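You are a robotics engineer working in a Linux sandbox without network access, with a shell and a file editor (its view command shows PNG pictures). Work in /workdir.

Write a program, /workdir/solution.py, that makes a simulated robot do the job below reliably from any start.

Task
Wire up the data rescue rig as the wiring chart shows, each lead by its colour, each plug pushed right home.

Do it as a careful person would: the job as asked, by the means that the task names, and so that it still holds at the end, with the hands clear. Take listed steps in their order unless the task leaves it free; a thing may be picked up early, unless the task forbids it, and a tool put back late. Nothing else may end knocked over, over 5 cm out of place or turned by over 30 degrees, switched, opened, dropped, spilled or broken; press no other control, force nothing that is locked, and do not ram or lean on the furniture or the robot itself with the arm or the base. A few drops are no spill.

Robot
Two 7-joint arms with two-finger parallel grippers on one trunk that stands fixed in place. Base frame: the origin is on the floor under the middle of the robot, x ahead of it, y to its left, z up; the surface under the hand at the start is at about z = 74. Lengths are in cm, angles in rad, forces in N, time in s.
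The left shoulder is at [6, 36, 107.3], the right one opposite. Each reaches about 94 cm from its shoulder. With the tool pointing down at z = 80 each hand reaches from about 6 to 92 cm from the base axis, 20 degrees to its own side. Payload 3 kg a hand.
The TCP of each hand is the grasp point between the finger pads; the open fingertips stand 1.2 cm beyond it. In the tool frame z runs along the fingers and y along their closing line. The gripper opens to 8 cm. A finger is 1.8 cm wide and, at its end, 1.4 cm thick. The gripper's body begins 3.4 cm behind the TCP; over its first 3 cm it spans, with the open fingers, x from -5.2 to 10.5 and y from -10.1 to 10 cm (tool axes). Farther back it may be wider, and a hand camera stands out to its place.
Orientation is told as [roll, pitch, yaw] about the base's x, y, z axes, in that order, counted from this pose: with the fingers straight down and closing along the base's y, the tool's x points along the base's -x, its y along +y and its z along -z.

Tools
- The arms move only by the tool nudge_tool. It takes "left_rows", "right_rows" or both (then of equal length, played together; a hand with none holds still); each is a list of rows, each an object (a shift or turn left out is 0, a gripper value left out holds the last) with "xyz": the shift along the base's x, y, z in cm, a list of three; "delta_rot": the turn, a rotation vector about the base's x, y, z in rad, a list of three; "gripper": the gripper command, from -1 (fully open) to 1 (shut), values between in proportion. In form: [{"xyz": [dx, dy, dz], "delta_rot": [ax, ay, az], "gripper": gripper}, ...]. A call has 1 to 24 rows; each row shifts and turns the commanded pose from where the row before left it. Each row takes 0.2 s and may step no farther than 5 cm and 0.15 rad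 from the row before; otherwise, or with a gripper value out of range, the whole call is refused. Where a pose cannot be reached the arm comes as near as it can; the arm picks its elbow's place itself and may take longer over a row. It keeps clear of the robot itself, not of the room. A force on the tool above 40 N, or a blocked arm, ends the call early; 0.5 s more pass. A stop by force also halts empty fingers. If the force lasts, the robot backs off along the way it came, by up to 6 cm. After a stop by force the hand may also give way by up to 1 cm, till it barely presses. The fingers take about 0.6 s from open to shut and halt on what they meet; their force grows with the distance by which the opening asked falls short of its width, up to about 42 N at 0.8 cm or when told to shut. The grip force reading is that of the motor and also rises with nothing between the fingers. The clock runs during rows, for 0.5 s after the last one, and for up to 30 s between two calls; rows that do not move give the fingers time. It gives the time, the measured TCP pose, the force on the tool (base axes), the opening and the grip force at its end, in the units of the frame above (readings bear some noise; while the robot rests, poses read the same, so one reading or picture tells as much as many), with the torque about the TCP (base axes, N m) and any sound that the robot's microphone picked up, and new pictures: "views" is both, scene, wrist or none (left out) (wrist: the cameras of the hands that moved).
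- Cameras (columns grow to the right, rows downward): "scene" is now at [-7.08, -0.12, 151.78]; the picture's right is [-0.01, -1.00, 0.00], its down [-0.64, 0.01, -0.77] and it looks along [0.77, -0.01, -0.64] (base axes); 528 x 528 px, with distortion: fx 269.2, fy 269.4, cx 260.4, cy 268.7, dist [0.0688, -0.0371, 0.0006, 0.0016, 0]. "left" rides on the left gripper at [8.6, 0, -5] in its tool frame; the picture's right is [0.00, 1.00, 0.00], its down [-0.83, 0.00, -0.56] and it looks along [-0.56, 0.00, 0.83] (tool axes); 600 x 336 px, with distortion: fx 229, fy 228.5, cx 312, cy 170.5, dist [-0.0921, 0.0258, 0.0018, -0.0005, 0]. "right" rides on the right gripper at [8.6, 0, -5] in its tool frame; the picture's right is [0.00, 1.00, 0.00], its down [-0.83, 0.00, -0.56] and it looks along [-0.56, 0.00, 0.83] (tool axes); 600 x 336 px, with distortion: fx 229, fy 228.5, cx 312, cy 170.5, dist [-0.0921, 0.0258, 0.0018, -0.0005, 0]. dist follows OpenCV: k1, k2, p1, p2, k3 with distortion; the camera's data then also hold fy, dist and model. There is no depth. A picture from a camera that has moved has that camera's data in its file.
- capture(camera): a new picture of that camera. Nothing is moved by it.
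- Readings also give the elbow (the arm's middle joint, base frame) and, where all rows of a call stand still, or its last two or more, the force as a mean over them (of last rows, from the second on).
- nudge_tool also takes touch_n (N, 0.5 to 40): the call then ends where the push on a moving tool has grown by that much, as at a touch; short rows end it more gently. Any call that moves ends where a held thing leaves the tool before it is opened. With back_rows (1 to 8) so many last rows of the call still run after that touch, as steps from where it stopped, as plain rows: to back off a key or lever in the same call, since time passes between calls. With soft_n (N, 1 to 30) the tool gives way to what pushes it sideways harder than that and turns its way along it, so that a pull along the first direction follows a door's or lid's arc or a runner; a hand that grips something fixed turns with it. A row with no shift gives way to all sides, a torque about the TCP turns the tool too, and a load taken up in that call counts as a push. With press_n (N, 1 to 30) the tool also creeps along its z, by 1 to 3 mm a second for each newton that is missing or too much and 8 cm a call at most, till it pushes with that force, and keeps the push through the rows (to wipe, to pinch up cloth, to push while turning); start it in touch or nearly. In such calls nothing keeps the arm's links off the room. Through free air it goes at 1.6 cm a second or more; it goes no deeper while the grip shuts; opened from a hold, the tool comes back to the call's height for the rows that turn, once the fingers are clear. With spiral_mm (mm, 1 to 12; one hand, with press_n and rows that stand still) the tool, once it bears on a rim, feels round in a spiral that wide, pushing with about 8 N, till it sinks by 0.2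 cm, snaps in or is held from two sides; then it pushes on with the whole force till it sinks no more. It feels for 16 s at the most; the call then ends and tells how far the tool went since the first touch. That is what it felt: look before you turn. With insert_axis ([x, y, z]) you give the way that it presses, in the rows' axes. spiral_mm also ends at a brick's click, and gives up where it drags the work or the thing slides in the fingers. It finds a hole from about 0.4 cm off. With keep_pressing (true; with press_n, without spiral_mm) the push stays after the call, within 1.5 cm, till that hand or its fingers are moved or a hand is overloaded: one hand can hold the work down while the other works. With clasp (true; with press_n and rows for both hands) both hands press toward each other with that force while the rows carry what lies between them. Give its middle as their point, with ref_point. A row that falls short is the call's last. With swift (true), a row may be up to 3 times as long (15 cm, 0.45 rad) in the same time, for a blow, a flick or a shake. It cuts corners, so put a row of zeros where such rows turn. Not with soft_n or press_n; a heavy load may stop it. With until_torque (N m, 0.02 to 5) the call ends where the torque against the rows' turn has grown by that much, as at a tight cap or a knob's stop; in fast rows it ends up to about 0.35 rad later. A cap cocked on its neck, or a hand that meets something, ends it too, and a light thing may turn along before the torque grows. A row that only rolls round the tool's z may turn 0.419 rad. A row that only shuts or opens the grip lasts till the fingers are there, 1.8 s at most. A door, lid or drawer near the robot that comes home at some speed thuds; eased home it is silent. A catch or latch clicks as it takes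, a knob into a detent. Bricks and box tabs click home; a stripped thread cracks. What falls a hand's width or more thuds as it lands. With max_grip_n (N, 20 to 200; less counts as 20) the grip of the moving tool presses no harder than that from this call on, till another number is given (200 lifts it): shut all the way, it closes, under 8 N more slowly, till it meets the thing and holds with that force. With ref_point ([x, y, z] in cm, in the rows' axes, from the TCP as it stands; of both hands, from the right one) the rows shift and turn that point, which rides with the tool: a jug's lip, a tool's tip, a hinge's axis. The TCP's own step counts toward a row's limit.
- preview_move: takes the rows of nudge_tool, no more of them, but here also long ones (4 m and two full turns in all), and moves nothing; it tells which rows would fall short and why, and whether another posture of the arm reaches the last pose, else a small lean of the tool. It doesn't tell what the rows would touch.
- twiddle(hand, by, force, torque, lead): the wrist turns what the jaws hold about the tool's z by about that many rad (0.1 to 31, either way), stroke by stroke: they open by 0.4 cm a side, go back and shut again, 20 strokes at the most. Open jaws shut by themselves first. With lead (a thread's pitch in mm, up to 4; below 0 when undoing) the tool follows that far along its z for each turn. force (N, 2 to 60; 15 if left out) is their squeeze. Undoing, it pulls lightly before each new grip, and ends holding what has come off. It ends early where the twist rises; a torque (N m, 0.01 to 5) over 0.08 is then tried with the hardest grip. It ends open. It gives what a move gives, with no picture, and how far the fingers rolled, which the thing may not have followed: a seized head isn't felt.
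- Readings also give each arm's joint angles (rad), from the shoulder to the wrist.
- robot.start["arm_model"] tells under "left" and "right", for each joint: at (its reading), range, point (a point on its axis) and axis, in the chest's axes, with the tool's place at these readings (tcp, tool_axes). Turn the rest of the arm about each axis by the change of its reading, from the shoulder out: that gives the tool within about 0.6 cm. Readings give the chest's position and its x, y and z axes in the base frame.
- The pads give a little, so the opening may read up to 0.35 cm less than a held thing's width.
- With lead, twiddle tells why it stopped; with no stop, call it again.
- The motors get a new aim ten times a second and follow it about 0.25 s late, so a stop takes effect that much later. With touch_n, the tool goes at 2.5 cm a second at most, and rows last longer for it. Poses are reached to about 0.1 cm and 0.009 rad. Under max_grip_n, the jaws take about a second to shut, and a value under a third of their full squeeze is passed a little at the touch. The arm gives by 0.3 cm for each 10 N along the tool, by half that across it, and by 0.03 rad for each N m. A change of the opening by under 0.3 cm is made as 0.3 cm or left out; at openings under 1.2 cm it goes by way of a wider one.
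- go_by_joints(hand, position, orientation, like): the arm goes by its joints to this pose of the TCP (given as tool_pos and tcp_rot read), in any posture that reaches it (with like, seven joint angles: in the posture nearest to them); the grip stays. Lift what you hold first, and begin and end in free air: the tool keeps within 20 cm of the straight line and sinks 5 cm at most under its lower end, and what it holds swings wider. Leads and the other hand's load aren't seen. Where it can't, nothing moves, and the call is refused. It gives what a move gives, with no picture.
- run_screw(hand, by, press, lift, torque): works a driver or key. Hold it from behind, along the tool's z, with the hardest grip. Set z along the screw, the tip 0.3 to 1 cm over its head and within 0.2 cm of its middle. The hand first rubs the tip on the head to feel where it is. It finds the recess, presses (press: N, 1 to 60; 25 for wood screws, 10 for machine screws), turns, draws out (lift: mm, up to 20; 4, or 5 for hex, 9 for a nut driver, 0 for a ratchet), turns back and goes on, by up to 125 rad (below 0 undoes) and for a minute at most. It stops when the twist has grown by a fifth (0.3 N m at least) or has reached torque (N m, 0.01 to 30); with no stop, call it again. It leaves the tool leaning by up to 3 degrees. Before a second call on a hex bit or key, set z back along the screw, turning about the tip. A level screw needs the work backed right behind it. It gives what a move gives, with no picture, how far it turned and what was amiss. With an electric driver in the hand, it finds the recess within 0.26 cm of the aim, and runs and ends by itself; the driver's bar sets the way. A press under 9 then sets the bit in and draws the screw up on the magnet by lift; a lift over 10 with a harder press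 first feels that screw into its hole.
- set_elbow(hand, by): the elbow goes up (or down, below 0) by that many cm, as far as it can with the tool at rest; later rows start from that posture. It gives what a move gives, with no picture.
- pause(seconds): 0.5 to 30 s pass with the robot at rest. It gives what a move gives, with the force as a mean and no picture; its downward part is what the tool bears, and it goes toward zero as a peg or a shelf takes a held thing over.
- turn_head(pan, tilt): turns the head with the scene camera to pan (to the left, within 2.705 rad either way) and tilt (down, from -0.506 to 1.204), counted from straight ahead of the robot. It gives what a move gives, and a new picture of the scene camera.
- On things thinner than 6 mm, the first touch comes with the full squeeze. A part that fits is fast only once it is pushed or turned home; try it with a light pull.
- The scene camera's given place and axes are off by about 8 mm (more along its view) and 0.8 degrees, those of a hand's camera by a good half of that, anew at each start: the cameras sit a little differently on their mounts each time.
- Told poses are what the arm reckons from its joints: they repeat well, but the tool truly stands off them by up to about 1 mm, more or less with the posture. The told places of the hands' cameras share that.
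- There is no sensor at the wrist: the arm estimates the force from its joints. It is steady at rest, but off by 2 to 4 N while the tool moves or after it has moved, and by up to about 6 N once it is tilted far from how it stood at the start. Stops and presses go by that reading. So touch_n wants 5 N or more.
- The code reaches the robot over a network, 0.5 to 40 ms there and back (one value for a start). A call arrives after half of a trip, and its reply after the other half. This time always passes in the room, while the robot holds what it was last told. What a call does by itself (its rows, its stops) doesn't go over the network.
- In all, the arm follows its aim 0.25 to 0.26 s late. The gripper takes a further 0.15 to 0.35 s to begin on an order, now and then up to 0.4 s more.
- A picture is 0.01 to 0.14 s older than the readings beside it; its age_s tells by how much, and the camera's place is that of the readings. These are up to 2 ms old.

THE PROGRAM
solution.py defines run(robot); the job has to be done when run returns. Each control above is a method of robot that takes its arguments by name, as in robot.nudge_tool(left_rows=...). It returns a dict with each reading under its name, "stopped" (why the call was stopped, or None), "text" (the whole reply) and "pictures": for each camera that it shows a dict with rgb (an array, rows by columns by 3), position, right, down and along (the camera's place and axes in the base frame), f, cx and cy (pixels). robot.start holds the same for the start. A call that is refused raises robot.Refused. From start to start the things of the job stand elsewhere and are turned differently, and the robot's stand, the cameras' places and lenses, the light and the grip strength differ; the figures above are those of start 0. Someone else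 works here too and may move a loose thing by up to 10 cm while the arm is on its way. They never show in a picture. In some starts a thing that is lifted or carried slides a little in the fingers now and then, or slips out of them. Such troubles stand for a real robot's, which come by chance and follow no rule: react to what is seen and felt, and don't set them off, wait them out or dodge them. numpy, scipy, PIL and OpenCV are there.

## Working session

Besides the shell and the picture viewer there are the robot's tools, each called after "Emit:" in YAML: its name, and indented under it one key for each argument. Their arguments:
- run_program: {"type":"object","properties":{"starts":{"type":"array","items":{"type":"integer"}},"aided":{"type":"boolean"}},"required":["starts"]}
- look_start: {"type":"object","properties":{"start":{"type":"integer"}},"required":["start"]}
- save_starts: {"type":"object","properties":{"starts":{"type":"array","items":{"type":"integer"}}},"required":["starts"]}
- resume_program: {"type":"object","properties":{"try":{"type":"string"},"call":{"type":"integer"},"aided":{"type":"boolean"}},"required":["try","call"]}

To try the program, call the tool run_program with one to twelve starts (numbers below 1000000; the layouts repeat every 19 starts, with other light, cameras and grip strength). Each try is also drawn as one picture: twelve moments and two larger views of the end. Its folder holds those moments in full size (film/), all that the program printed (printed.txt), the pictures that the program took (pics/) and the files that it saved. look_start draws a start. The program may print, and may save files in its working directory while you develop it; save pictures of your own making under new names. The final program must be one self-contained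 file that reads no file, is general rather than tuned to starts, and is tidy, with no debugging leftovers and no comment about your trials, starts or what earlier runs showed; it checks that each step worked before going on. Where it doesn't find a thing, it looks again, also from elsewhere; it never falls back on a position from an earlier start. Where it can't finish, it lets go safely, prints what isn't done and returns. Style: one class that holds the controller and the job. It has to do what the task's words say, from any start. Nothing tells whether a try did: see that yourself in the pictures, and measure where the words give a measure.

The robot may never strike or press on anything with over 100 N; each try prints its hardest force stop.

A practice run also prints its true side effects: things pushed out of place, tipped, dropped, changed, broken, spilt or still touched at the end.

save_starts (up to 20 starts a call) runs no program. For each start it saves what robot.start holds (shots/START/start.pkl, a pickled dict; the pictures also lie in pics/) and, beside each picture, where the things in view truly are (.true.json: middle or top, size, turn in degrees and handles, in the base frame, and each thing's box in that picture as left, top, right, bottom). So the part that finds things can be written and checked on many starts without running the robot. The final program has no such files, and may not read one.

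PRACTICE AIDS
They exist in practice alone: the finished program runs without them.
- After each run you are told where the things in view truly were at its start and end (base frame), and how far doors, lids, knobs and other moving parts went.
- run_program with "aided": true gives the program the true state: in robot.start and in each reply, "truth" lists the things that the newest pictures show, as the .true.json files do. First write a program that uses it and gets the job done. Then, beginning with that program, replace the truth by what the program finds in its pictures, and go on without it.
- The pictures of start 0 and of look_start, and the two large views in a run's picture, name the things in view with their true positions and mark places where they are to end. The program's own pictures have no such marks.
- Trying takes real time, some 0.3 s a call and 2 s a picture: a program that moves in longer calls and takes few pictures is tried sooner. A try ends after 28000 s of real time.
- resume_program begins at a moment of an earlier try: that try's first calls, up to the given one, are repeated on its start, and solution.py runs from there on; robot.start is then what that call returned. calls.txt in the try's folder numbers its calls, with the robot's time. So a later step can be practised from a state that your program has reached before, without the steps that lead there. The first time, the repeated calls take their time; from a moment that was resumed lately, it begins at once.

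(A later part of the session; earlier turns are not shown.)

```bash
cd /workdir && cat src/e_plan.py
```

```text
    # ---------------------------------------------------------------- what a hand can do where

    def lack(self, pose, opening):
        """How much higher the hand would have to be to clear the fixed things and the plugs that are in."""
        fingers = [(x, side * (opening / 2 + y), z) for x in (-PAD_HALF, PAD_HALF) for side in (-1, 1)
                   for y, z in ((0, -PAD_BELOW), (PAD_THICK, -PAD_BELOW), (1.7, 0.6), (2.7, 2.2))]
        points = pose[:3] + np.vstack([self.hull, fingers]) @ self.axes(pose).T
        boxes = [(0, DEVICE_DEPTH, low, high, top) for low, high, top, _ in DEVICES] + OBSTACLES
        boxes += [(-4.5, 0, SOCKETS[socket][0] - 0.8, SOCKETS[socket][0] + 0.8, 3.8) for socket in self.seated]
        boxes = np.array(boxes) + [-0.35, 0.35, -0.35, 0.35, 0.25]
        x, y = points[:, :1], points[:, 1:2]
        over = (x > boxes[:, 0]) & (x < boxes[:, 1]) & (y > boxes[:, 2]) & (y < boxes[:, 3])
        return np.max((over * boxes[:, 4]).max(1) - points[:, 2])

    def strain(self, hand, pose):
        """How awkward a pose is for the arm; infinite where it is out of reach."""
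        base = self.to_base(pose)
        way = base[:2] - [SHOULDER[0], SHOULDER[1] * SIDE[hand]]
        reach, twist = np.linalg.norm(way), np.degrees(SIDE[hand] * (base[5] - np.arctan2(way[1], way[0])))
        if reach > 78 or not -195 < twist < 135 or base[1] * SIDE[hand] < -29:
            return np.inf
        return max(reach - 66, 0) / 6 + max(twist - 80, 0) / 25 + max(-twist - 130, 0) / 40

    def easiest(self, hand, pose):
        """The pose with its yaw counted the way round that suits the arm, and its strain."""
        options = [pose + [0, 0, 0, 0, 0, turn] for turn in (0, -2 * np.pi, 2 * np.pi)]
        strains = [self.strain(hand, option) for option in options]
        return options[np.argmin(strains)], min(strains)

    def low_pose(self, point, yaw, tilt, gap):
        """The pose with the fingertips that far over the bench."""
        lean = np.radians(tilt)
        return self.pose(*point, gap + PAD_BELOW * np.cos(lean) + PAD_HALF * np.sin(lean), np.degrees(yaw), tilt)

    def plugs_in(self, point, yaw, along, half, but=None):
        """Whether a loose plug reaches into a rectangle."""
        for plug in self.plugs:
            if plug is not but and np.linalg.norm(plug.pose[:2] - point) < max(np.abs(along)) + half + 3:
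                kind = self.kind(plug.colour)
                outline = np.vstack([
                    self.patch(plug.pose[:2], plug.pose[5], (-BODY / 2, BODY / 2 + kind.tip),
                               (-kind.width / 2, kind.width / 2), 0.5),
                    self.patch(plug.pose[:2], plug.pose[5], (-BODY / 2 - RELIEF, 0), (-0.3, 0.3), 0.5)]) - point
                ahead, aside = outline @ self.heading(yaw), outline @ self.heading(yaw + np.pi / 2)
                if np.any((ahead > along[0]) & (ahead < along[1]) & (abs(aside) < half)):
                    return True
        return False

    def arch_over(self, point, yaw, along, half):
        """How high the cords that rise to the sockets stand over a rectangle."""
        arches = np.vstack([np.zeros((0, 3))] + [seat.arch for seat in self.seated.values()])
        ahead, aside = ((arches[:, :2] - point) @ self.heading(yaw + turn) for turn in (0, np.pi / 2))
        over = (ahead > along[0] - CORD) & (ahead < along[1] + CORD) & (abs(aside) < half + CORD / 2)
        return arches[over, 2].max(initial=0)

    def setback_cost(self, colour, deed, point):
        """Grows with the earlier failures of such a deed near this place, and with its repeats."""
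        failures = [entry for entry in self.setbacks
                    if entry[:2] == (colour, deed) and np.linalg.norm(entry[2] - point) < 2.0]
        return 3.0 * len(failures) ** 2 + 0.8 * self.shifts.count((colour, deed))

    def outward(self, plug):
        """1 if the plug lies to the left of its cord, else -1."""
        cord = self.cord_of(plug)
        return np.copysign(1, plug.pose[1] - cord[:40][-1][1] if len(cord) else plug.pose[5])

    @staticmethod
    def draw_needed(y, side, socket, bars):
        """How far a plug at y has to be drawn back along its cord so that it can be lifted to its
        socket without hooking a lead that lies over the cord at one of the bars."""
        length = 0.0
        for beyond in sorted((y - bar) * side for bar in bars):
            if beyond - length > -3.0 and (beyond < (y - SOCKETS[socket][0]) * side or beyond - length < 3.0):
                length = beyond + 5.0
        return length

    def bars(self, plug):
        """The places in y where leads that are plugged in lie over a plug's cord."""
        anchored = {seat.colour for seat in self.seated.values()}
        return [y for y, colour in self.covers(plug) if colour in anchored]

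    def grasp_pose(self, pose, gap):
        return self.low_pose(pose[:2] - GRASP_BACK * self.heading(pose[5]), pose[5], GRASP_TILT, gap)

    def hands_for(self, colour, pose, socket):
        """The hands that can take a plug that lies so and bring it to the socket, the best first."""
        grasp = self.grasp_pose(pose, 0.15)
        if self.lack(grasp, self.kind(colour).width + 1.0) > 0:
            return []
        costs = [(self.easiest(hand, grasp)[1] + self.strain(hand, self.home_pose(socket)), hand) for hand in SIDE]
        return sorted(entry for entry in costs if np.isfinite(entry[0]))

    def body_grip(self, plug):
        """The cost of taking a plug by its body and how far over the bench the fingertips stay; None if blocked."""
        half, point, yaw = self.kind(plug.colour).width / 2, plug.pose[:2], plug.pose[5]
        if plug.misfit > (0.3 if plug.pose[3] else 0.25) or point[0] < BENCH_EDGE + 0.8:
            return None
        if self.plugs_in(point, yaw, (-1.5, 0.8), half + 2.15, plug):
            return None
        body = self.labels_at(self.patch(point, yaw, (-1.6, 1.2), (0.2 - half, half - 0.2)))
        if np.mean((body > 0) & (body != self.number(plug.colour))) > 0.04:
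            return None
        sides = np.vstack([self.patch(point, yaw, (-1.5, 0.8), span)
                           for span in ((half, half + 2.2), (-half - 2.2, -half))])
        labels = self.labels_at(sides)
        clear = abs((sides - point) @ self.heading(yaw + np.pi / 2)) > half + 0.7
        cords = (labels > 0) & (clear | (labels != self.number(plug.colour)))
        arch = self.arch_over(point, yaw, (-1.3, 0.6), half + 1.9)
        return 0.5 * cords.any() + (6.0 if arch > 1.2 else arch), 0.42 if cords.any() else 0.15

    def plan_grasp(self, plug, socket, partner, length):
        """How to take a plug and put it in, drawing its partner along by that length on the way; or None."""
        point, hands, grip = plug.pose[:2], self.hands_for(plug.colour, plug.pose, socket), self.body_grip(plug)
        if not hands or grip is None:
            return None
        draws = {hand: self.plan_draw(hand, plug, partner, length) if length else None for _, hand in hands}
        strain, hand = min((strain + 2.5 * (length > 0 and draws[hand] is None), hand) for strain, hand in hands)
        cost = grip[0] + strain + self.setback_cost(plug.colour, 'grasp', point)
        cost += 9.0 * any((bar - point[1]) * (bar - SOCKETS[socket][0]) < 0 for bar in self.bars(plug))
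        tip, half = (0.8, BODY / 2 + self.kind(plug.colour).tip + 0.5), self.kind(plug.colour).width / 2
        labels = set(self.labels_at(self.patch(point, plug.pose[5], tip, (-half, half))))
        covered = bool(labels - {0, self.number(plug.colour)}) or self.arch_over(point, plug.pose[5], tip, half) > 0
        return Record(deed='grasp', plug=plug, socket=socket, point=point, cost=cost + 1.5 * covered,
                      hand=hand, gap=grip[1], draw=draws[hand], covered=covered)

    def plan_draw(self, hand, plug, partner, length):
        """Where to hold a plug so that the other plug of its lead slides that far along its cord."""
        goal = self.cord_of(partner)[:max(int(2 * length) - 4, 1)][-1]
        side, x = np.copysign(1, plug.pose[1] - goal[1]), -16.0
        square = (LEAD_LENGTH[plug.colour] - 1.0) ** 2 - (x - goal[0]) ** 2
        for y in np.arange(53.0, -30.0, -1.0) * side:
            z = np.sqrt(max(square - (y - goal[1]) ** 2, 0))
            pose, strain = self.easiest(hand, self.pose(x, y, z, 90 * side, GRASP_TILT))
            if np.isfinite(strain) and (TRAVEL_Z + 1 if abs(y) > 42 else CARRY_Z) <= z < 36:
                return pose
        return None

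    def landing_cost(self, plug, socket, pose):
        """How ill a place suits a plug that is to be taken from there; infinite if it cannot be."""
        point, yaw, half = pose[:2], pose[5], self.kind(plug.colour).width / 2
        hands = self.hands_for(plug.colour, pose, socket)
        if not hands or self.plugs_in(point, yaw, (-3.5, 3.0), half + 2.6, plug):
            return np.inf
        around = self.patch(point, yaw, (-3.5, 3.0), (-half - 2.6, half + 2.6), 0.3)
        labels = self.labels_at(around)
        other = (labels > 0) & (labels != self.number(plug.colour))
        aside = abs((around - point) @ self.heading(yaw + np.pi / 2))
        cost = 1.5 * (other & (aside < half + 0.3)).any() + 0.7 * (other & (aside < half + 1.0)).any()
        cost += 0.4 * other.any() + 3.0 * (self.arch_over(point, yaw, (-3.0, 2.5), half + 2.4) > 1.2)
        return cost + 0.5 * hands[0][0] + 0.02 * abs(point[1] - SOCKETS[socket][0])

    def anchors(self, colour):
        """Where the cord of a lead leaves those of its plugs that are in."""
        return [np.array([-BODY - RELIEF, SOCKETS[name][0]]) for name in WIRING[colour] if name in self.seated]

    def landings(self, plug, socket):
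        """Places to lay a plug down where it can be taken, as (cost, pose), the best first. It lies there
        in line with the rest of its cord, or with the way it was dragged."""
        cord, side, bars = self.cord_of(plug), self.outward(plug), self.bars(plug)
        draw = self.draw_needed(plug.pose[1], side, socket, bars)
        tethers = [(end, max(np.linalg.norm(plug.pose[:2] - end), 31.0)) for end in self.anchors(plug.colour)]
        places = []
        for x in np.arange(-19.0, -12.0, 1.1):
            for inward in np.arange(-6.0, max(16.0, draw + 5.0) + 0.1):
                point = np.array([x, plug.pose[1] - side * inward])
                way, back = point - cord[:45 + int(2 * max(inward, 0))][-1], plug.pose[:2] - point
                if (abs(point[1]) > 39 or np.linalg.norm(back) < 3
                        or any(np.linalg.norm(point - end) > length for end, length in tethers)):
                    continue
                cost = 0.1 * np.linalg.norm(back) + 5.0 * (self.draw_needed(point[1], side, socket, bars) > 0)
                cost += 0.3 * max(x + 13.5, -17.0 - x, 0)
                yaws = [(np.clip(np.arctan2(way[1], way[0]), -1.6, 1.6), cost)]
                if back @ self.heading(plug.pose[5]) > -2.0:
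                    yaws.append((np.arctan2(back[1], back[0]), cost + 1.0))
                for yaw, cost in yaws:
                    pose = np.r_[point, 0.6, 0, 0, yaw]
                    places.append((cost + self.landing_cost(plug, socket, pose), pose))
        return sorted((place for place in places if np.isfinite(place[0])), key=lambda place: place[0])

    def holds(self, plug):
        """Places to hold a lead near a plug: its body, and its cord, askew if need be."""
        cord, own, grip = self.cord_of(plug), self.number(plug.colour), self.body_grip(plug)
        if grip is not None:
            width = self.kind(plug.colour).width
            yield Record(point=plug.pose[:2] - GRASP_BACK * self.heading(plug.pose[5]), yaw=plug.pose[5], width=width,
                         opening=width + 1.0, gap=grip[1], length=GRASP_BACK, cost=grip[0] + 0.5)
        anchored = [self.number(seat.colour) for seat in self.seated.values()]
        lying = LEAD_LENGTH[plug.colour] - 2 * (BODY + RELIEF) - ARCH[0][-1] * (own in anchored)
        for index in range(3, min(len(cord) - 8, 60, int(2 * lying)), 2):
            point, way = cord[index], cord[index - 2] - cord[index + 2]
            if point[0] < BENCH_EDGE + 0.6 or self.labels_at(point) != own:
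                continue
            for skew in np.radians([0, 25, -25, 45, -45, 58, -58, 68, -68]):
                yaw = np.arctan2(way[1], way[0]) + skew
                opening = min(max(2 * (0.55 + PAD_HALF * abs(np.sin(skew))) / np.cos(skew), 1.5), 8.0)
                span = opening / 2 + PAD_THICK + 0.2
                ground = self.patch(point, yaw, (-1.1, 1.1), (-span, span))
                labels = self.labels_at(ground)
                tips = abs((ground - point) @ self.heading(yaw + np.pi / 2)) > opening / 2 + 0.1
                if (labels[tips] == own).sum() > 2 or self.plugs_in(point, yaw, (-1.1, 1.1), span):
                    continue
                others, caught = set(labels) - {0, own}, set(labels[~tips]) - {0, own}
                cost = 0.125 * index + 1.2 * skew ** 2 + 6.0 * bool(others) + 6.0 * bool(caught & set(anchored))
                cost += 3.0 * self.arch_over(point, yaw, (-PAD_HALF, PAD_HALF), span)
                yield Record(point=point, yaw=yaw, width=CORD, opening=opening, gap=0.05,
                             length=0.5 * index + BODY / 2 + RELIEF, cost=cost)

    def pinches(self, plug):
        """For each place to hold a lead, the best way for each hand, facing the plug or facing back."""
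        found = []
        for hold in self.holds(plug):
            cost = hold.cost + self.setback_cost(plug.colour, 'carry', hold.point)
            for back in (0, np.pi):
                poses = (self.low_pose(hold.point, self.wrapped(hold.yaw + back), tilt, hold.gap) for tilt in (4, 10))
                pose = next((pose for pose in poses if self.lack(pose, hold.opening) <= 0), None)
                for hand in SIDE if pose is not None else ():
                    turned, strain = self.easiest(hand, pose)
                    found.append(Record(hold=hold, hand=hand, pose=turned, back=back,
                                        cost=cost + 0.5 * strain + 0.3 * bool(back)))
        ranked = sorted((pinch for pinch in found if np.isfinite(pinch.cost)), key=lambda pinch: -pinch.cost)
        return list({(pinch.hold.length, pinch.hand, pinch.back): pinch for pinch in ranked}.values())

    def plan_carry(self, plug, socket):
        """How to take a lead and lay its plug down in a better place, or None. A plug goes along
        with a hold near it, and only trails behind a far one."""
        pinches, bars, anchors, plans = self.pinches(plug), self.bars(plug), self.anchors(plug.colour), []
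        for cost, place in self.landings(plug, socket) if pinches else ():
            back = plug.pose[:2] - place[:2]
            astray = np.linalg.norm(back - max(back @ self.heading(place[5]), 0) * self.heading(place[5]))
            for pinch in pinches:
                length = pinch.hold.length
                point = place[:2] - length * self.heading(place[5])
                if point[0] < BENCH_EDGE + (-7.0 if anchors and length > 9.0 else 1.5) or abs(point[1]) > 42:
                    continue
                if any(np.linalg.norm(point - anchor) > LEAD_LENGTH[plug.colour] - length - 5.0 for anchor in anchors):
                    continue
                turn = self.wrapped(place[5] + pinch.back - pinch.pose[5])
                total = pinch.cost + cost + 0.4 * abs(turn) + astray * max(length - 7.0, 0) / 15
                total += 6.0 * any((bar - point[1]) * (bar - pinch.pose[1]) < 0 for bar in bars)
                total += 0.7 * max(BENCH_EDGE + 1.5 - point[0], 0)
                plans.append((total, pinch, point, turn))
        options = []
        for total, pinch, point, turn in sorted(plans, key=lambda plan: plan[0])[:400]:
            goal = self.low_pose(point, pinch.pose[5] + turn, 4, pinch.hold.gap + 0.3)
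            options.append((total + 0.5 * self.strain(pinch.hand, goal), pinch, goal))
        for total, pinch, goal in sorted(options, key=lambda option: option[0]):
            if np.isinf(total) or self.plugs_in(goal[:2], goal[5], (-1.2, 1.2), 2.6, plug):
                continue
            lift = max(0.8 * pinch.hold.length, 4.0) if plug.pose[0] < BENCH_EDGE + 1.5 else 2.0
            start = pinch.pose + [0, 0, lift, 0, 0, 0]
            middle = np.r_[min(start[0], goal[0]), (start[1] + goal[1]) / 2, start[2:]]
            path = [start, middle if start[0] > goal[0] else start, self.at_height(goal, start[2])]
            for anchor in anchors:
                tether = max(np.linalg.norm(pose[:2] - anchor) for pose in (start, goal)) + 0.3
                radius = np.sqrt(max(tether ** 2 - (start[2] - SOCKET_Z) ** 2, tether ** 2 / 3))
                for pose in path:
                    pose[:2] = anchor + (pose[:2] - anchor) * min(radius / np.linalg.norm(pose[:2] - anchor), 1)
            path.append(goal)
            if all(self.lack(a + (b - a) * k, pinch.hold.width + 1.4) <= 0
                   for a, b in zip(path, path[1:]) for k in (0.25, 0.5, 0.75, 1)):
                return Record(deed='carry', plug=plug, point=pinch.pose[:2], hand=pinch.hand, pose=pinch.pose,
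                              opening=pinch.hold.opening, width=pinch.hold.width, path=path, cost=3.0 + total)
        return None

    def plan_rake(self, plug):
        """How to draw a cord away from the devices with the shut fingers, or None."""
        cord, best = self.cord_of(plug), None
        for index in range(3, min(len(cord) - 6, 70), 2):
            point, way = cord[index], cord[index - 2] - cord[index + 2]
            if point[0] < -11.0 or abs(way[0]) > abs(way[1]):
                continue
            edges = (point + [shift, 0] for shift in np.arange(0.4, 3.5, 0.15))
            bare = (edge for edge in edges if not self.labels_at(self.patch(edge, 0, (-0.2, 0.7), (-1.6, 1.6))).any())
            edge = next(bare, None)
            if edge is None or self.plugs_in(edge, 0, (-0.3, 1.9), 1.7):
                continue
            poses = (self.raking_pose(edge, tilt) for tilt in (10, 16, 22, 26))
            pose = next((pose for pose in poses if self.lack(pose, 0.0) <= 0), None)
            if pose is None:
                continue
            end = np.array([-13.2, edge[1]])
            lane = self.patch(edge, 0, (end[0] - edge[0] - 0.5, 0), (-1.7, 1.7), 0.25)
            labels = self.labels_at(lane)
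            cost = 4.5 + 0.15 * index + 1.0 * len(set(labels) - {0, self.number(plug.colour)})
            cost += 4.0 * (self.arch_over(edge, 0, (end[0] - edge[0], 1.8), 1.7) > 1.2)
            cost += self.setback_cost(plug.colour, 'rake', point)
            cost += 2.0 * self.plugs_in(edge, 0, (end[0] - edge[0] - 2.0, 0), 2.0, plug)
            cost += 2.0 * self.plugs_in(np.array([-12.0, plug.pose[1]]), 0, (-3.0, 9.0), 2.0, plug)
            strain, hand = min((self.strain(hand, pose) + 0.01 * abs(edge[1] - 25 * side), hand)
                               for hand, side in SIDE.items())
            if np.isfinite(strain) and (best is None or cost + strain < best.cost):
                best = Record(deed='rake', plug=plug, point=point, hand=hand, pose=pose,
                              end=self.raking_pose(end, 10), cost=cost + strain)
        return best

    def raking_pose(self, edge, tilt):
        """The pose that puts the near edge of the fingertips on this place of the bench."""
        lean = np.radians(tilt)
        return self.low_pose(edge + [PAD_HALF * np.cos(lean) - PAD_BELOW * np.sin(lean), 0], 0.0, tilt, 0.06)

    # ---------------------------------------------------------------- what to do next

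    def errands(self):
        """Each loose plug with its socket; the left plug of a lead goes to the left socket."""
        pairs = []
        for colour, sockets in WIRING.items():
            empty = sorted((socket for socket in sockets if socket not in self.seated), key=SOCKETS.get)
            plugs = [plug for plug in self.plugs if plug.colour == colour]
            hidden = self.hidden_plug(colour) if len(plugs) < len(empty) else None
            pairs += zip(sorted(plugs + [hidden] * (hidden is not None), key=lambda plug: plug.pose[1]), empty)
        return pairs

    def orders(self, errands):
        """For each errand, the order that begins with it and hooks the fewest leads round each other:
        its cost, and how far each plug has to be drawn back before its turn."""
        anchored = {seat.colour for seat in self.seated.values()}
        covers = [self.covers(plug) for plug, _ in errands]

        def begin_with(index, done):
            plug, socket = errands[index]
            started = [errands[k][0].colour for k in done]
            fixed = [y for y, colour in covers[index] if colour in anchored]
            fixed += [SOCKETS[errands[k][1]][0] for k in done if errands[k][0].colour != plug.colour]
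            loose = [y for y, colour in covers[index] if colour not in started]
            needs = [self.draw_needed(plug.pose[1], self.outward(plug), socket, bars)
                     for bars in (fixed, fixed + loose)]
            if plug.colour in started:
                cost = 0.5 * (needs[1] > 0) + 0.06 * needs[1] + 3.0 * (needs[1] > 30)
            else:
                cost = 3.5 * (needs[0] > 0) + 2.0 * (needs[1] > 0)
            cost += 0.3 * len({other.colour for k, (other, _) in enumerate(errands) if k not in done}
                              & (anchored | set(started)) - {plug.colour})
            rest, draws = best_after(done | {index})
            return cost + rest, {**draws, index: needs[1]}

        @lru_cache(maxsize=None)
        def best_after(done):
            return min((begin_with(index, done) for index in range(len(errands)) if index not in done),
                       key=lambda order: order[0], default=(0.0, {}))

        return [begin_with(index, frozenset()) for index in range(len(errands))]

    def plan_errand(self, plug, socket, partner, draw):
        """How to put a plug in, or to bring it to where it can be taken; or None."""
        plans = [self.plan_grasp(plug, socket, partner, draw)]
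        if (plans[0] is None or plans[0].cost > 5.0) and len(self.cord_of(plug)) > 12:
            plans += [self.plan_carry(plug, socket), self.plan_rake(plug) if plug.pose[0] > -11.5 else None]
        return min((plan for plan in plans if plan is not None), key=lambda plan: plan.cost, default=None)

    def choose(self):
        """The next deed, or None."""
        errands, ranked, best = self.errands(), [], None
        for (plug, socket), (cost, draws) in zip(errands, self.orders(errands)):
            partner, draw = next(((other, draws[k]) for k, (other, _) in enumerate(errands)
                                  if other.colour == plug.colour and other is not plug), (None, 0.0))
            if partner is None or partner.pose[0] < BENCH_EDGE + 0.8 or not len(self.cord_of(partner)):
                draw = 0.0
            cost -= 20.0 * (plug.pose[0] < BENCH_EDGE + 0.8)
            cost += 1.0 * sum(entry[0] == plug.colour for entry in self.setbacks[-4:])
            ranked.append((cost, plug, socket, partner, draw))
        for cost, plug, socket, partner, draw in sorted(ranked, key=lambda entry: entry[0]):
            if best is not None and best[0] <= cost:
                break
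            plan = self.plan_errand(plug, socket, partner, draw)
            if plan is not None and (best is None or cost + 0.25 * plan.cost < best[0]):
                best = cost + 0.25 * plan.cost, plan
```

```bash
cd /workdir && cat src/c_vision.py src/dev.py
```

```text
    # ---------------------------------------------------------------- cameras

    def look(self, hand):
        picture = self.robot.capture(camera=hand)['pictures'][hand]
        view = Record(hand=hand, picture=picture, rgb=picture['rgb'], shares=None)
        return self.place(view, self.rig, self.mount[hand])

    def place(self, view, rig, mount):
        """Sets the view's camera in the rig's frame, corrected for how it sits on its mount."""
        origin, axes = self.placement(rig)
        told = np.array([view.picture[name] for name in ('right', 'down', 'along')], float)
        view.origin = (view.picture['position'] + mount[:3] @ told - origin) @ axes
        view.axes = Rotation.from_rotvec(mount[3:]).as_matrix().T @ told @ axes
        return view

    @staticmethod
    def project(view, points):
        """Pixels of points; those far outside the field of view land far outside the picture."""
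        local = (np.asarray(points, float) - view.origin) @ view.axes.T
        depth = np.maximum(local[..., 2], 0.01)
        x, y = np.clip(local[..., 0] / depth, -3, 3), np.clip(local[..., 1] / depth, -3, 3)
        lens = view.picture
        k1, k2, p1, p2, k3 = lens['dist']
        r2 = x * x + y * y
        scale = 1 + r2 * (k1 + r2 * (k2 + r2 * k3))
        return np.stack([(x * scale + 2 * p1 * x * y + p2 * (r2 + 2 * x * x)) * lens['f'] + lens['cx'],
                         (y * scale + 2 * p2 * x * y + p1 * (r2 + 2 * y * y)) * lens['fy'] + lens['cy']], -1)

    @staticmethod
    def inside(view, pixels, border=0):
        size = np.array(view.rgb.shape[1::-1]) - 1
        return np.all((pixels >= border) & (pixels <= size - border), -1)

    def sample(self, view, image, points, method=cv2.INTER_LINEAR):
        pixels = self.project(view, points).astype(np.float32)
        return cv2.remap(image, pixels[..., 0], pixels[..., 1], method)

    @staticmethod
    def chroma(rgb):
        red, green, blue = np.moveaxis(np.log(cv2.GaussianBlur(rgb.astype(np.float32), (0, 0), 0.6) + 12), -1, 0)
        return np.stack([(red - blue) / 2 ** 0.5, (2 * green - red - blue) / 6 ** 0.5], -1)

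    def shares(self, view):
        """For each lead, how much of its colour each pixel shows."""
        if view.shares is None:
            chroma = self.chroma(view.rgb) - self.mat[view.hand]
            view.shares = {}
            for colour, (a, b) in CHROMA.items():
                size = np.hypot(a, b)
                along = np.maximum(chroma @ [a, b] / size, 0)
                across = chroma @ [-b, a] / size / (0.06 + 0.18 * along)
                view.shares[colour] = (along / size * np.exp(-np.minimum(across ** 4, 50))).astype(np.float32)
        return view.shares

    # ---------------------------------------------------------------- the rig

    def find_rig(self, views):
        """Rough place of the rig: where the devices' colours match the pictures best."""
        points, colours = [], []
        for low, high, top, rgb in DEVICES:
            for y in np.arange(low + 0.6, high, 1.5):
                points += [(0, y, 0.7), (0, y, top / 2), (0, y, top - 0.7), (0.8, y, top), (7.5, y, top),
                           (-0.8, y, 0), (-2, y, 0)]
                colours += [np.multiply(rgb, 0.8)] * 3 + [np.multiply(rgb, 1.1)] * 2 + [MAT_RGB] * 2
        x, y, z = np.transpose(points)
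        expected = np.log(np.array(colours) + 10)
        views = [self.place(view, np.zeros(3), np.zeros(6)) for view in views]
        images = [np.log(cv2.GaussianBlur(view.rgb, (0, 0), 1.5).astype(np.float32) + 10) for view in views]

        def best_of(*ranges):
            rigs = np.stack(np.meshgrid(*ranges), -1).reshape(-1, 3)
            cos, sin = np.cos(rigs[:, 2:]), np.sin(rigs[:, 2:])
            world = np.stack([rigs[:, :1] + cos * x - sin * y, rigs[:, 1:2] + sin * x + cos * y, z + 0 * cos], -1)
            score = 0
            for view, image in zip(views, images):
                seen = self.inside(view, self.project(view, world))[..., None]
                error = self.sample(view, image, world) - expected
                error -= (error * seen).sum(1, keepdims=True) / (seen.sum(1, keepdims=True) + 1e-9)
                light = error.mean(2, keepdims=True)
                match = np.exp(-light ** 2 / 0.12 - ((error - light) ** 2).sum(2, keepdims=True) / 0.03)
                score = score + (seen * (match - 0.2)).sum((1, 2))
            return rigs[score.argmax()]

        rig = best_of(np.arange(54, 80, 1.5), np.arange(-24, 24, 2.0), np.radians(np.arange(-12, 13, 3)))
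        for step in (0.5, 0.2):
            rig = best_of(*[value + np.arange(-4, 5) * step * unit for value, unit in zip(rig, (1, 1, 0.02))])
        return rig

    def find_socket(self, view, name, radius):
        """The middle of a socket on its face, found as a hole with a rim; None if it is not seen well."""
        y, kind = SOCKETS[name]
        guess = np.array([0.0, y, SOCKET_Z])
        if not self.inside(view, self.project(view, guess), 15):
            return None
        cell, (wide, high), reach = 0.02, KINDS[kind].hole, int(radius / 0.02)
        columns, lines = int((wide / 2 + 0.35) / cell), int((high / 2 + 0.35) / cell)
        u, v = np.meshgrid(np.arange(-columns, columns + 1) * cell, np.arange(-lines, lines + 1) * cell)
        distance = np.hypot(u, v) - wide / 2 if kind == 'barrel' else np.maximum(abs(u) - wide / 2, abs(v) - high / 2)
        blur = 0.8 * (guess - view.origin) @ view.axes[2] / view.picture['f'] / cell
        shapes = [cv2.GaussianBlur(np.clip(0.5 - (distance - rim) / cell, 0, 1), (0, 0), blur) for rim in (0, 0.08)]
        basis = np.linalg.qr(np.stack([a.ravel() for a in [np.ones_like(u), u, v] + shapes], 1))[0]
        across, up = np.meshgrid(np.arange(-columns - reach, columns + reach + 1) * cell,
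                                 np.arange(-lines - reach, lines + reach + 1) * cell)
        face = guess + np.stack([0 * up, across, up], -1)
        patch = self.sample(view, view.rgb.mean(2).astype(np.float32), face, cv2.INTER_CUBIC)
        patch -= patch.mean()
        parts = [cv2.matchTemplate(patch, b.reshape(u.shape).astype(np.float32), cv2.TM_CCORR) ** 2 for b in basis.T]
        energy = cv2.matchTemplate(patch ** 2, np.ones(u.shape, np.float32), cv2.TM_CCORR) - sum(parts[:3])
        score = (parts[3] + parts[4]) / (np.maximum(energy, 0) + 0.5 * u.size)
        line, column = np.unravel_index(score.argmax(), score.shape)
        if score.max() < 0.7 or not (0 < line < 2 * reach and 0 < column < 2 * reach):
            return None
        return guess + np.array([0, column - reach, line - reach]) * cell

    def fit_rig(self, views):
        """Fits the rig's place and both camera mounts to the sockets seen; True if they agree."""
        values = np.r_[self.rig, np.zeros(12)]
        mounts = {'left': slice(3, 9), 'right': slice(9, 15)}

        def errors(values, sightings):
            for view in views:
                self.place(view, values[:3], values[mounts[view.hand]])
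            misses = [self.project(view, (0, SOCKETS[name][0], SOCKET_Z)) - pixel for view, name, pixel in sightings]
            return np.concatenate(misses + [values[3:] / np.tile([1, 1, 1, 0.02, 0.02, 0.02], 2)])

        for radius in (1.5, 0.5, 0.3):
            errors(values, [])
            found = [(view, name, self.find_socket(view, name, radius)) for view in views for name in SOCKETS]
            sightings = [(view, name, self.project(view, point)) for view, name, point in found if point is not None]
            if len(sightings) < 12:
                return False
            fit = least_squares(errors, values, args=(sightings,), loss='cauchy', f_scale=radius * 2.5, x_scale='jac')
            values = fit.x
        good = np.linalg.norm(fit.fun[:-12].reshape(-1, 2), axis=1) < 1.5
        if any(sum(ok and view.hand == hand for ok, (view, _, _) in zip(good, sightings)) < 9 for hand in SIDE):
            return False
        self.rig, self.mount = values[:3], {hand: values[mounts[hand]] for hand in SIDE}
        return True

    def calibrate(self):
        """Finds the rig, then measures it and the cameras from several sides."""
        stations = [((-9, 27, 11, -20, 8, 0), (-9, -9, 10, 0, 14, 0)),
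                    ((-8, 24, 8, 0, 16, 0), (-9, -14, 9, 30, 10, 8)),
                    ((-9, 14, 9, 25, 10, -8), (-8, -24, 8, 0, 16, 0)),
                    ((-9, 6, 10, -15, 14, 0), (-9, -30, 11, -20, 8, -8))]
        self.move({hand: [self.aimed(hand, z=max(24.0 - self.aimed(hand)[2], 0.0))] for hand in SIDE}, opening=8.0)
        for attempt, (x, y, z) in enumerate([(50, 20, 28), (42, 28, 34), (56, 18, 26)]):
            above = {hand: [self.to_rig(self.pose(x, y * side, BENCH_Z + z))] for hand, side in SIDE.items()}
            self.move(above, settle=1)
            self.rig = self.find_rig([self.look(hand) for hand in SIDE])
            views = []
            for pair in stations:
                poses = [self.pose(*station) + [-attempt, 0, attempt, 0, 0, 0] for station in pair]
                self.move({hand: [pose] for hand, pose in zip(SIDE, poses)}, settle=2)
                views += [self.look(hand) for hand in SIDE]
            self.move({hand: [self.aimed(hand, z=7.0)] for hand in SIDE})
            if self.fit_rig(views):
                return True
        return False



# ---- development only
import time as _t, pickle as _p, traceback as _tb
_log=open('log.txt','w')
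def L(*a): print(*a,file=_log,flush=True)
np.set_printoptions(precision=2,suppress=True,linewidth=200)
def D(p): return np.r_[p[:3],np.degrees(p[3:])].round(2)
class Dev(RigWirer):
    n=0; cyc=0
    def look(s,hand):
        r=s.robot.capture(camera=hand); pic=r['pictures'][hand]; s.truth=r.get('truth',[]); s.seen=getattr(s,'seen',[])[-3:]+[s.truth]
        v=s.place(Record(hand=hand,picture=pic,rgb=pic['rgb'],shares=None,n=s.n),s.rig,s.mount[hand]); s.n+=1
        return v
    def fit_plug(s,view,colour,guess,spread):
        r=super().fit_plug(view,colour,guess,spread)
        if not any(view is v for v in s.views):
            L('   fit pic',view.n,colour,'guess',D(guess),'->',D(r[0]),round(r[1],2))
            for t in s.truth:
                if t['name']==colour+' plug':
                    q=s.to_rig(np.r_[t['centre'],0,np.radians(t['tilt']-90),np.radians(t['yaw']+90)])
                    if np.linalg.norm(q[:3]-guess[:3])<4: L('      true',D(q),t['foot_top_z'])
            s.fits.append((view.n,colour,guess,r[0],r[1],spread))
        return r
    def find_socket(s,view,name,radius):
        r=super().find_socket(view,name,radius)
        if s.views: L('   socket',name,None if r is None else r-(0,SOCKETS[name][0],SOCKET_Z))
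        return r
    def move(s,paths,**k):
        try: super().move(paths,**k)
        finally:
            for h in paths:
                if len(paths)==1 or s.where(h)[2]<15 and s.views: L('     %.1f'%s.state['time'],h,D(s.where(h)),'lag',(s.aimed(h)-s.where(h))[:3],'F',s.force(h).round(0),s.width(h),np.array(s.state[h+'_joint angles']).round(1),s.state.get('heard') or '',s.state['stopped'] or '')
    def grip(s,h,o,**k):
        super().grip(h,o,**k); L('     grip',h,s.width(h),s.state[h+'_grasp_force'],s.state.get('heard') or '',s.state['stopped'] or '')
    def flatten(s,h,k,p,g):
        L('   flatten',D(p)); s.story.append('F'); return super().flatten(h,k,p,g)
    def turn_over(s,p,*a):
        L('   turn over',s.thickness(p.hand)); s.story.append('T%.2f'%s.thickness(p.hand)); return super().turn_over(p,*a)
    def fit_seated(s,c,k):
        n=s.n; r=super().fit_seated(c,k)
        if s.n>n: L('   second look',k,r); s.story.append(' L%.2f'%r[1])
        return r
    def straighten(s,h): L('   straighten',h); super().straighten(h)
    def push(s,*a,**k):
        L('   start push',D(a[1])); r=super().push(*a,**k); L('   push',r); s.story.append('%.2f'%(r[1]-a[3]) if k else '.' if r[0] else 'x'); return r
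    def press_home(s,k): L('   again',k,s.seated[k].out,s.seated[k].loose); s.story.append(' A' if s.seated[k].loose else ' p'); return super().press_home(k)
    def choose(s):
        t=_t.process_time(); p=super().choose()
        L('CYCLE',s.cyc,'t',s.state['time'],'pic',s.views[0].n,'cpu %.1f'%(_t.process_time()-t),'seats',' '.join('%s%.2f'%(v.colour[0],v.out) for k,v in s.seated.items()))
        L('  plugs',[(q.colour[0],*D(q.pose)[[0,1,5,3]].round(1).tolist(),round(float(q.misfit),2)) for q in s.plugs])
        T={(t['name'][0],*np.round(t['centre'][:2]).tolist()):'%.1f/%d'%(t['foot_top_z'][1]-74,t['yaw']) for q in s.seen for t in q if t['name'].endswith(' plug') and t['name'][0] in 'bg' and t['centre'][2]<76.8}
        if T: print(s.cyc,T)
        if p:
            L('  PLAN',p.deed,p.plug.colour,D(p.plug.pose),'cost %.1f'%p.cost,{k:(D(v) if k in('pose','end') or k=='draw' and v is not None else D(v[-1]) if k=='path' else v) for k,v in vars(p).items() if k not in('plug','deed','cost','point')})
            s.story.append(' %d:%s-%s'%(s.cyc,'d' if getattr(p,'draw',None) is not None else 'B' if getattr(p,'width',0)>0.5 else p.deed[0],p.plug.colour[0]))
        s.cycles.append(dict(pic=s.views[0].n,labels=cv2.imencode('.png',s.labels)[1],plugs=s.plugs,plan=p,seated={k:Record(**vars(v)) for k,v in s.seated.items()},setbacks=list(s.setbacks),shifts=list(s.shifts))); s.cyc+=1
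        s.dump()
        return p
    def step(s):
        try: return super().step()
        except (RuntimeError,s.robot.Refused) as e: L('  TROUBLE',e); s.story.append('!'); raise
    def dump(s): _p.dump(dict(rig=s.rig,mount=s.mount,mat=s.mat,cycles=s.cycles,fits=s.fits),open('dev.pkl','wb'))
def run(robot):
    w=Dev(robot); w.fits=[]; w.cycles=[]; w.story=[]; w.truth=[]
    try: w.work()
    finally: w.dump(); print(''.join(w.story))
```

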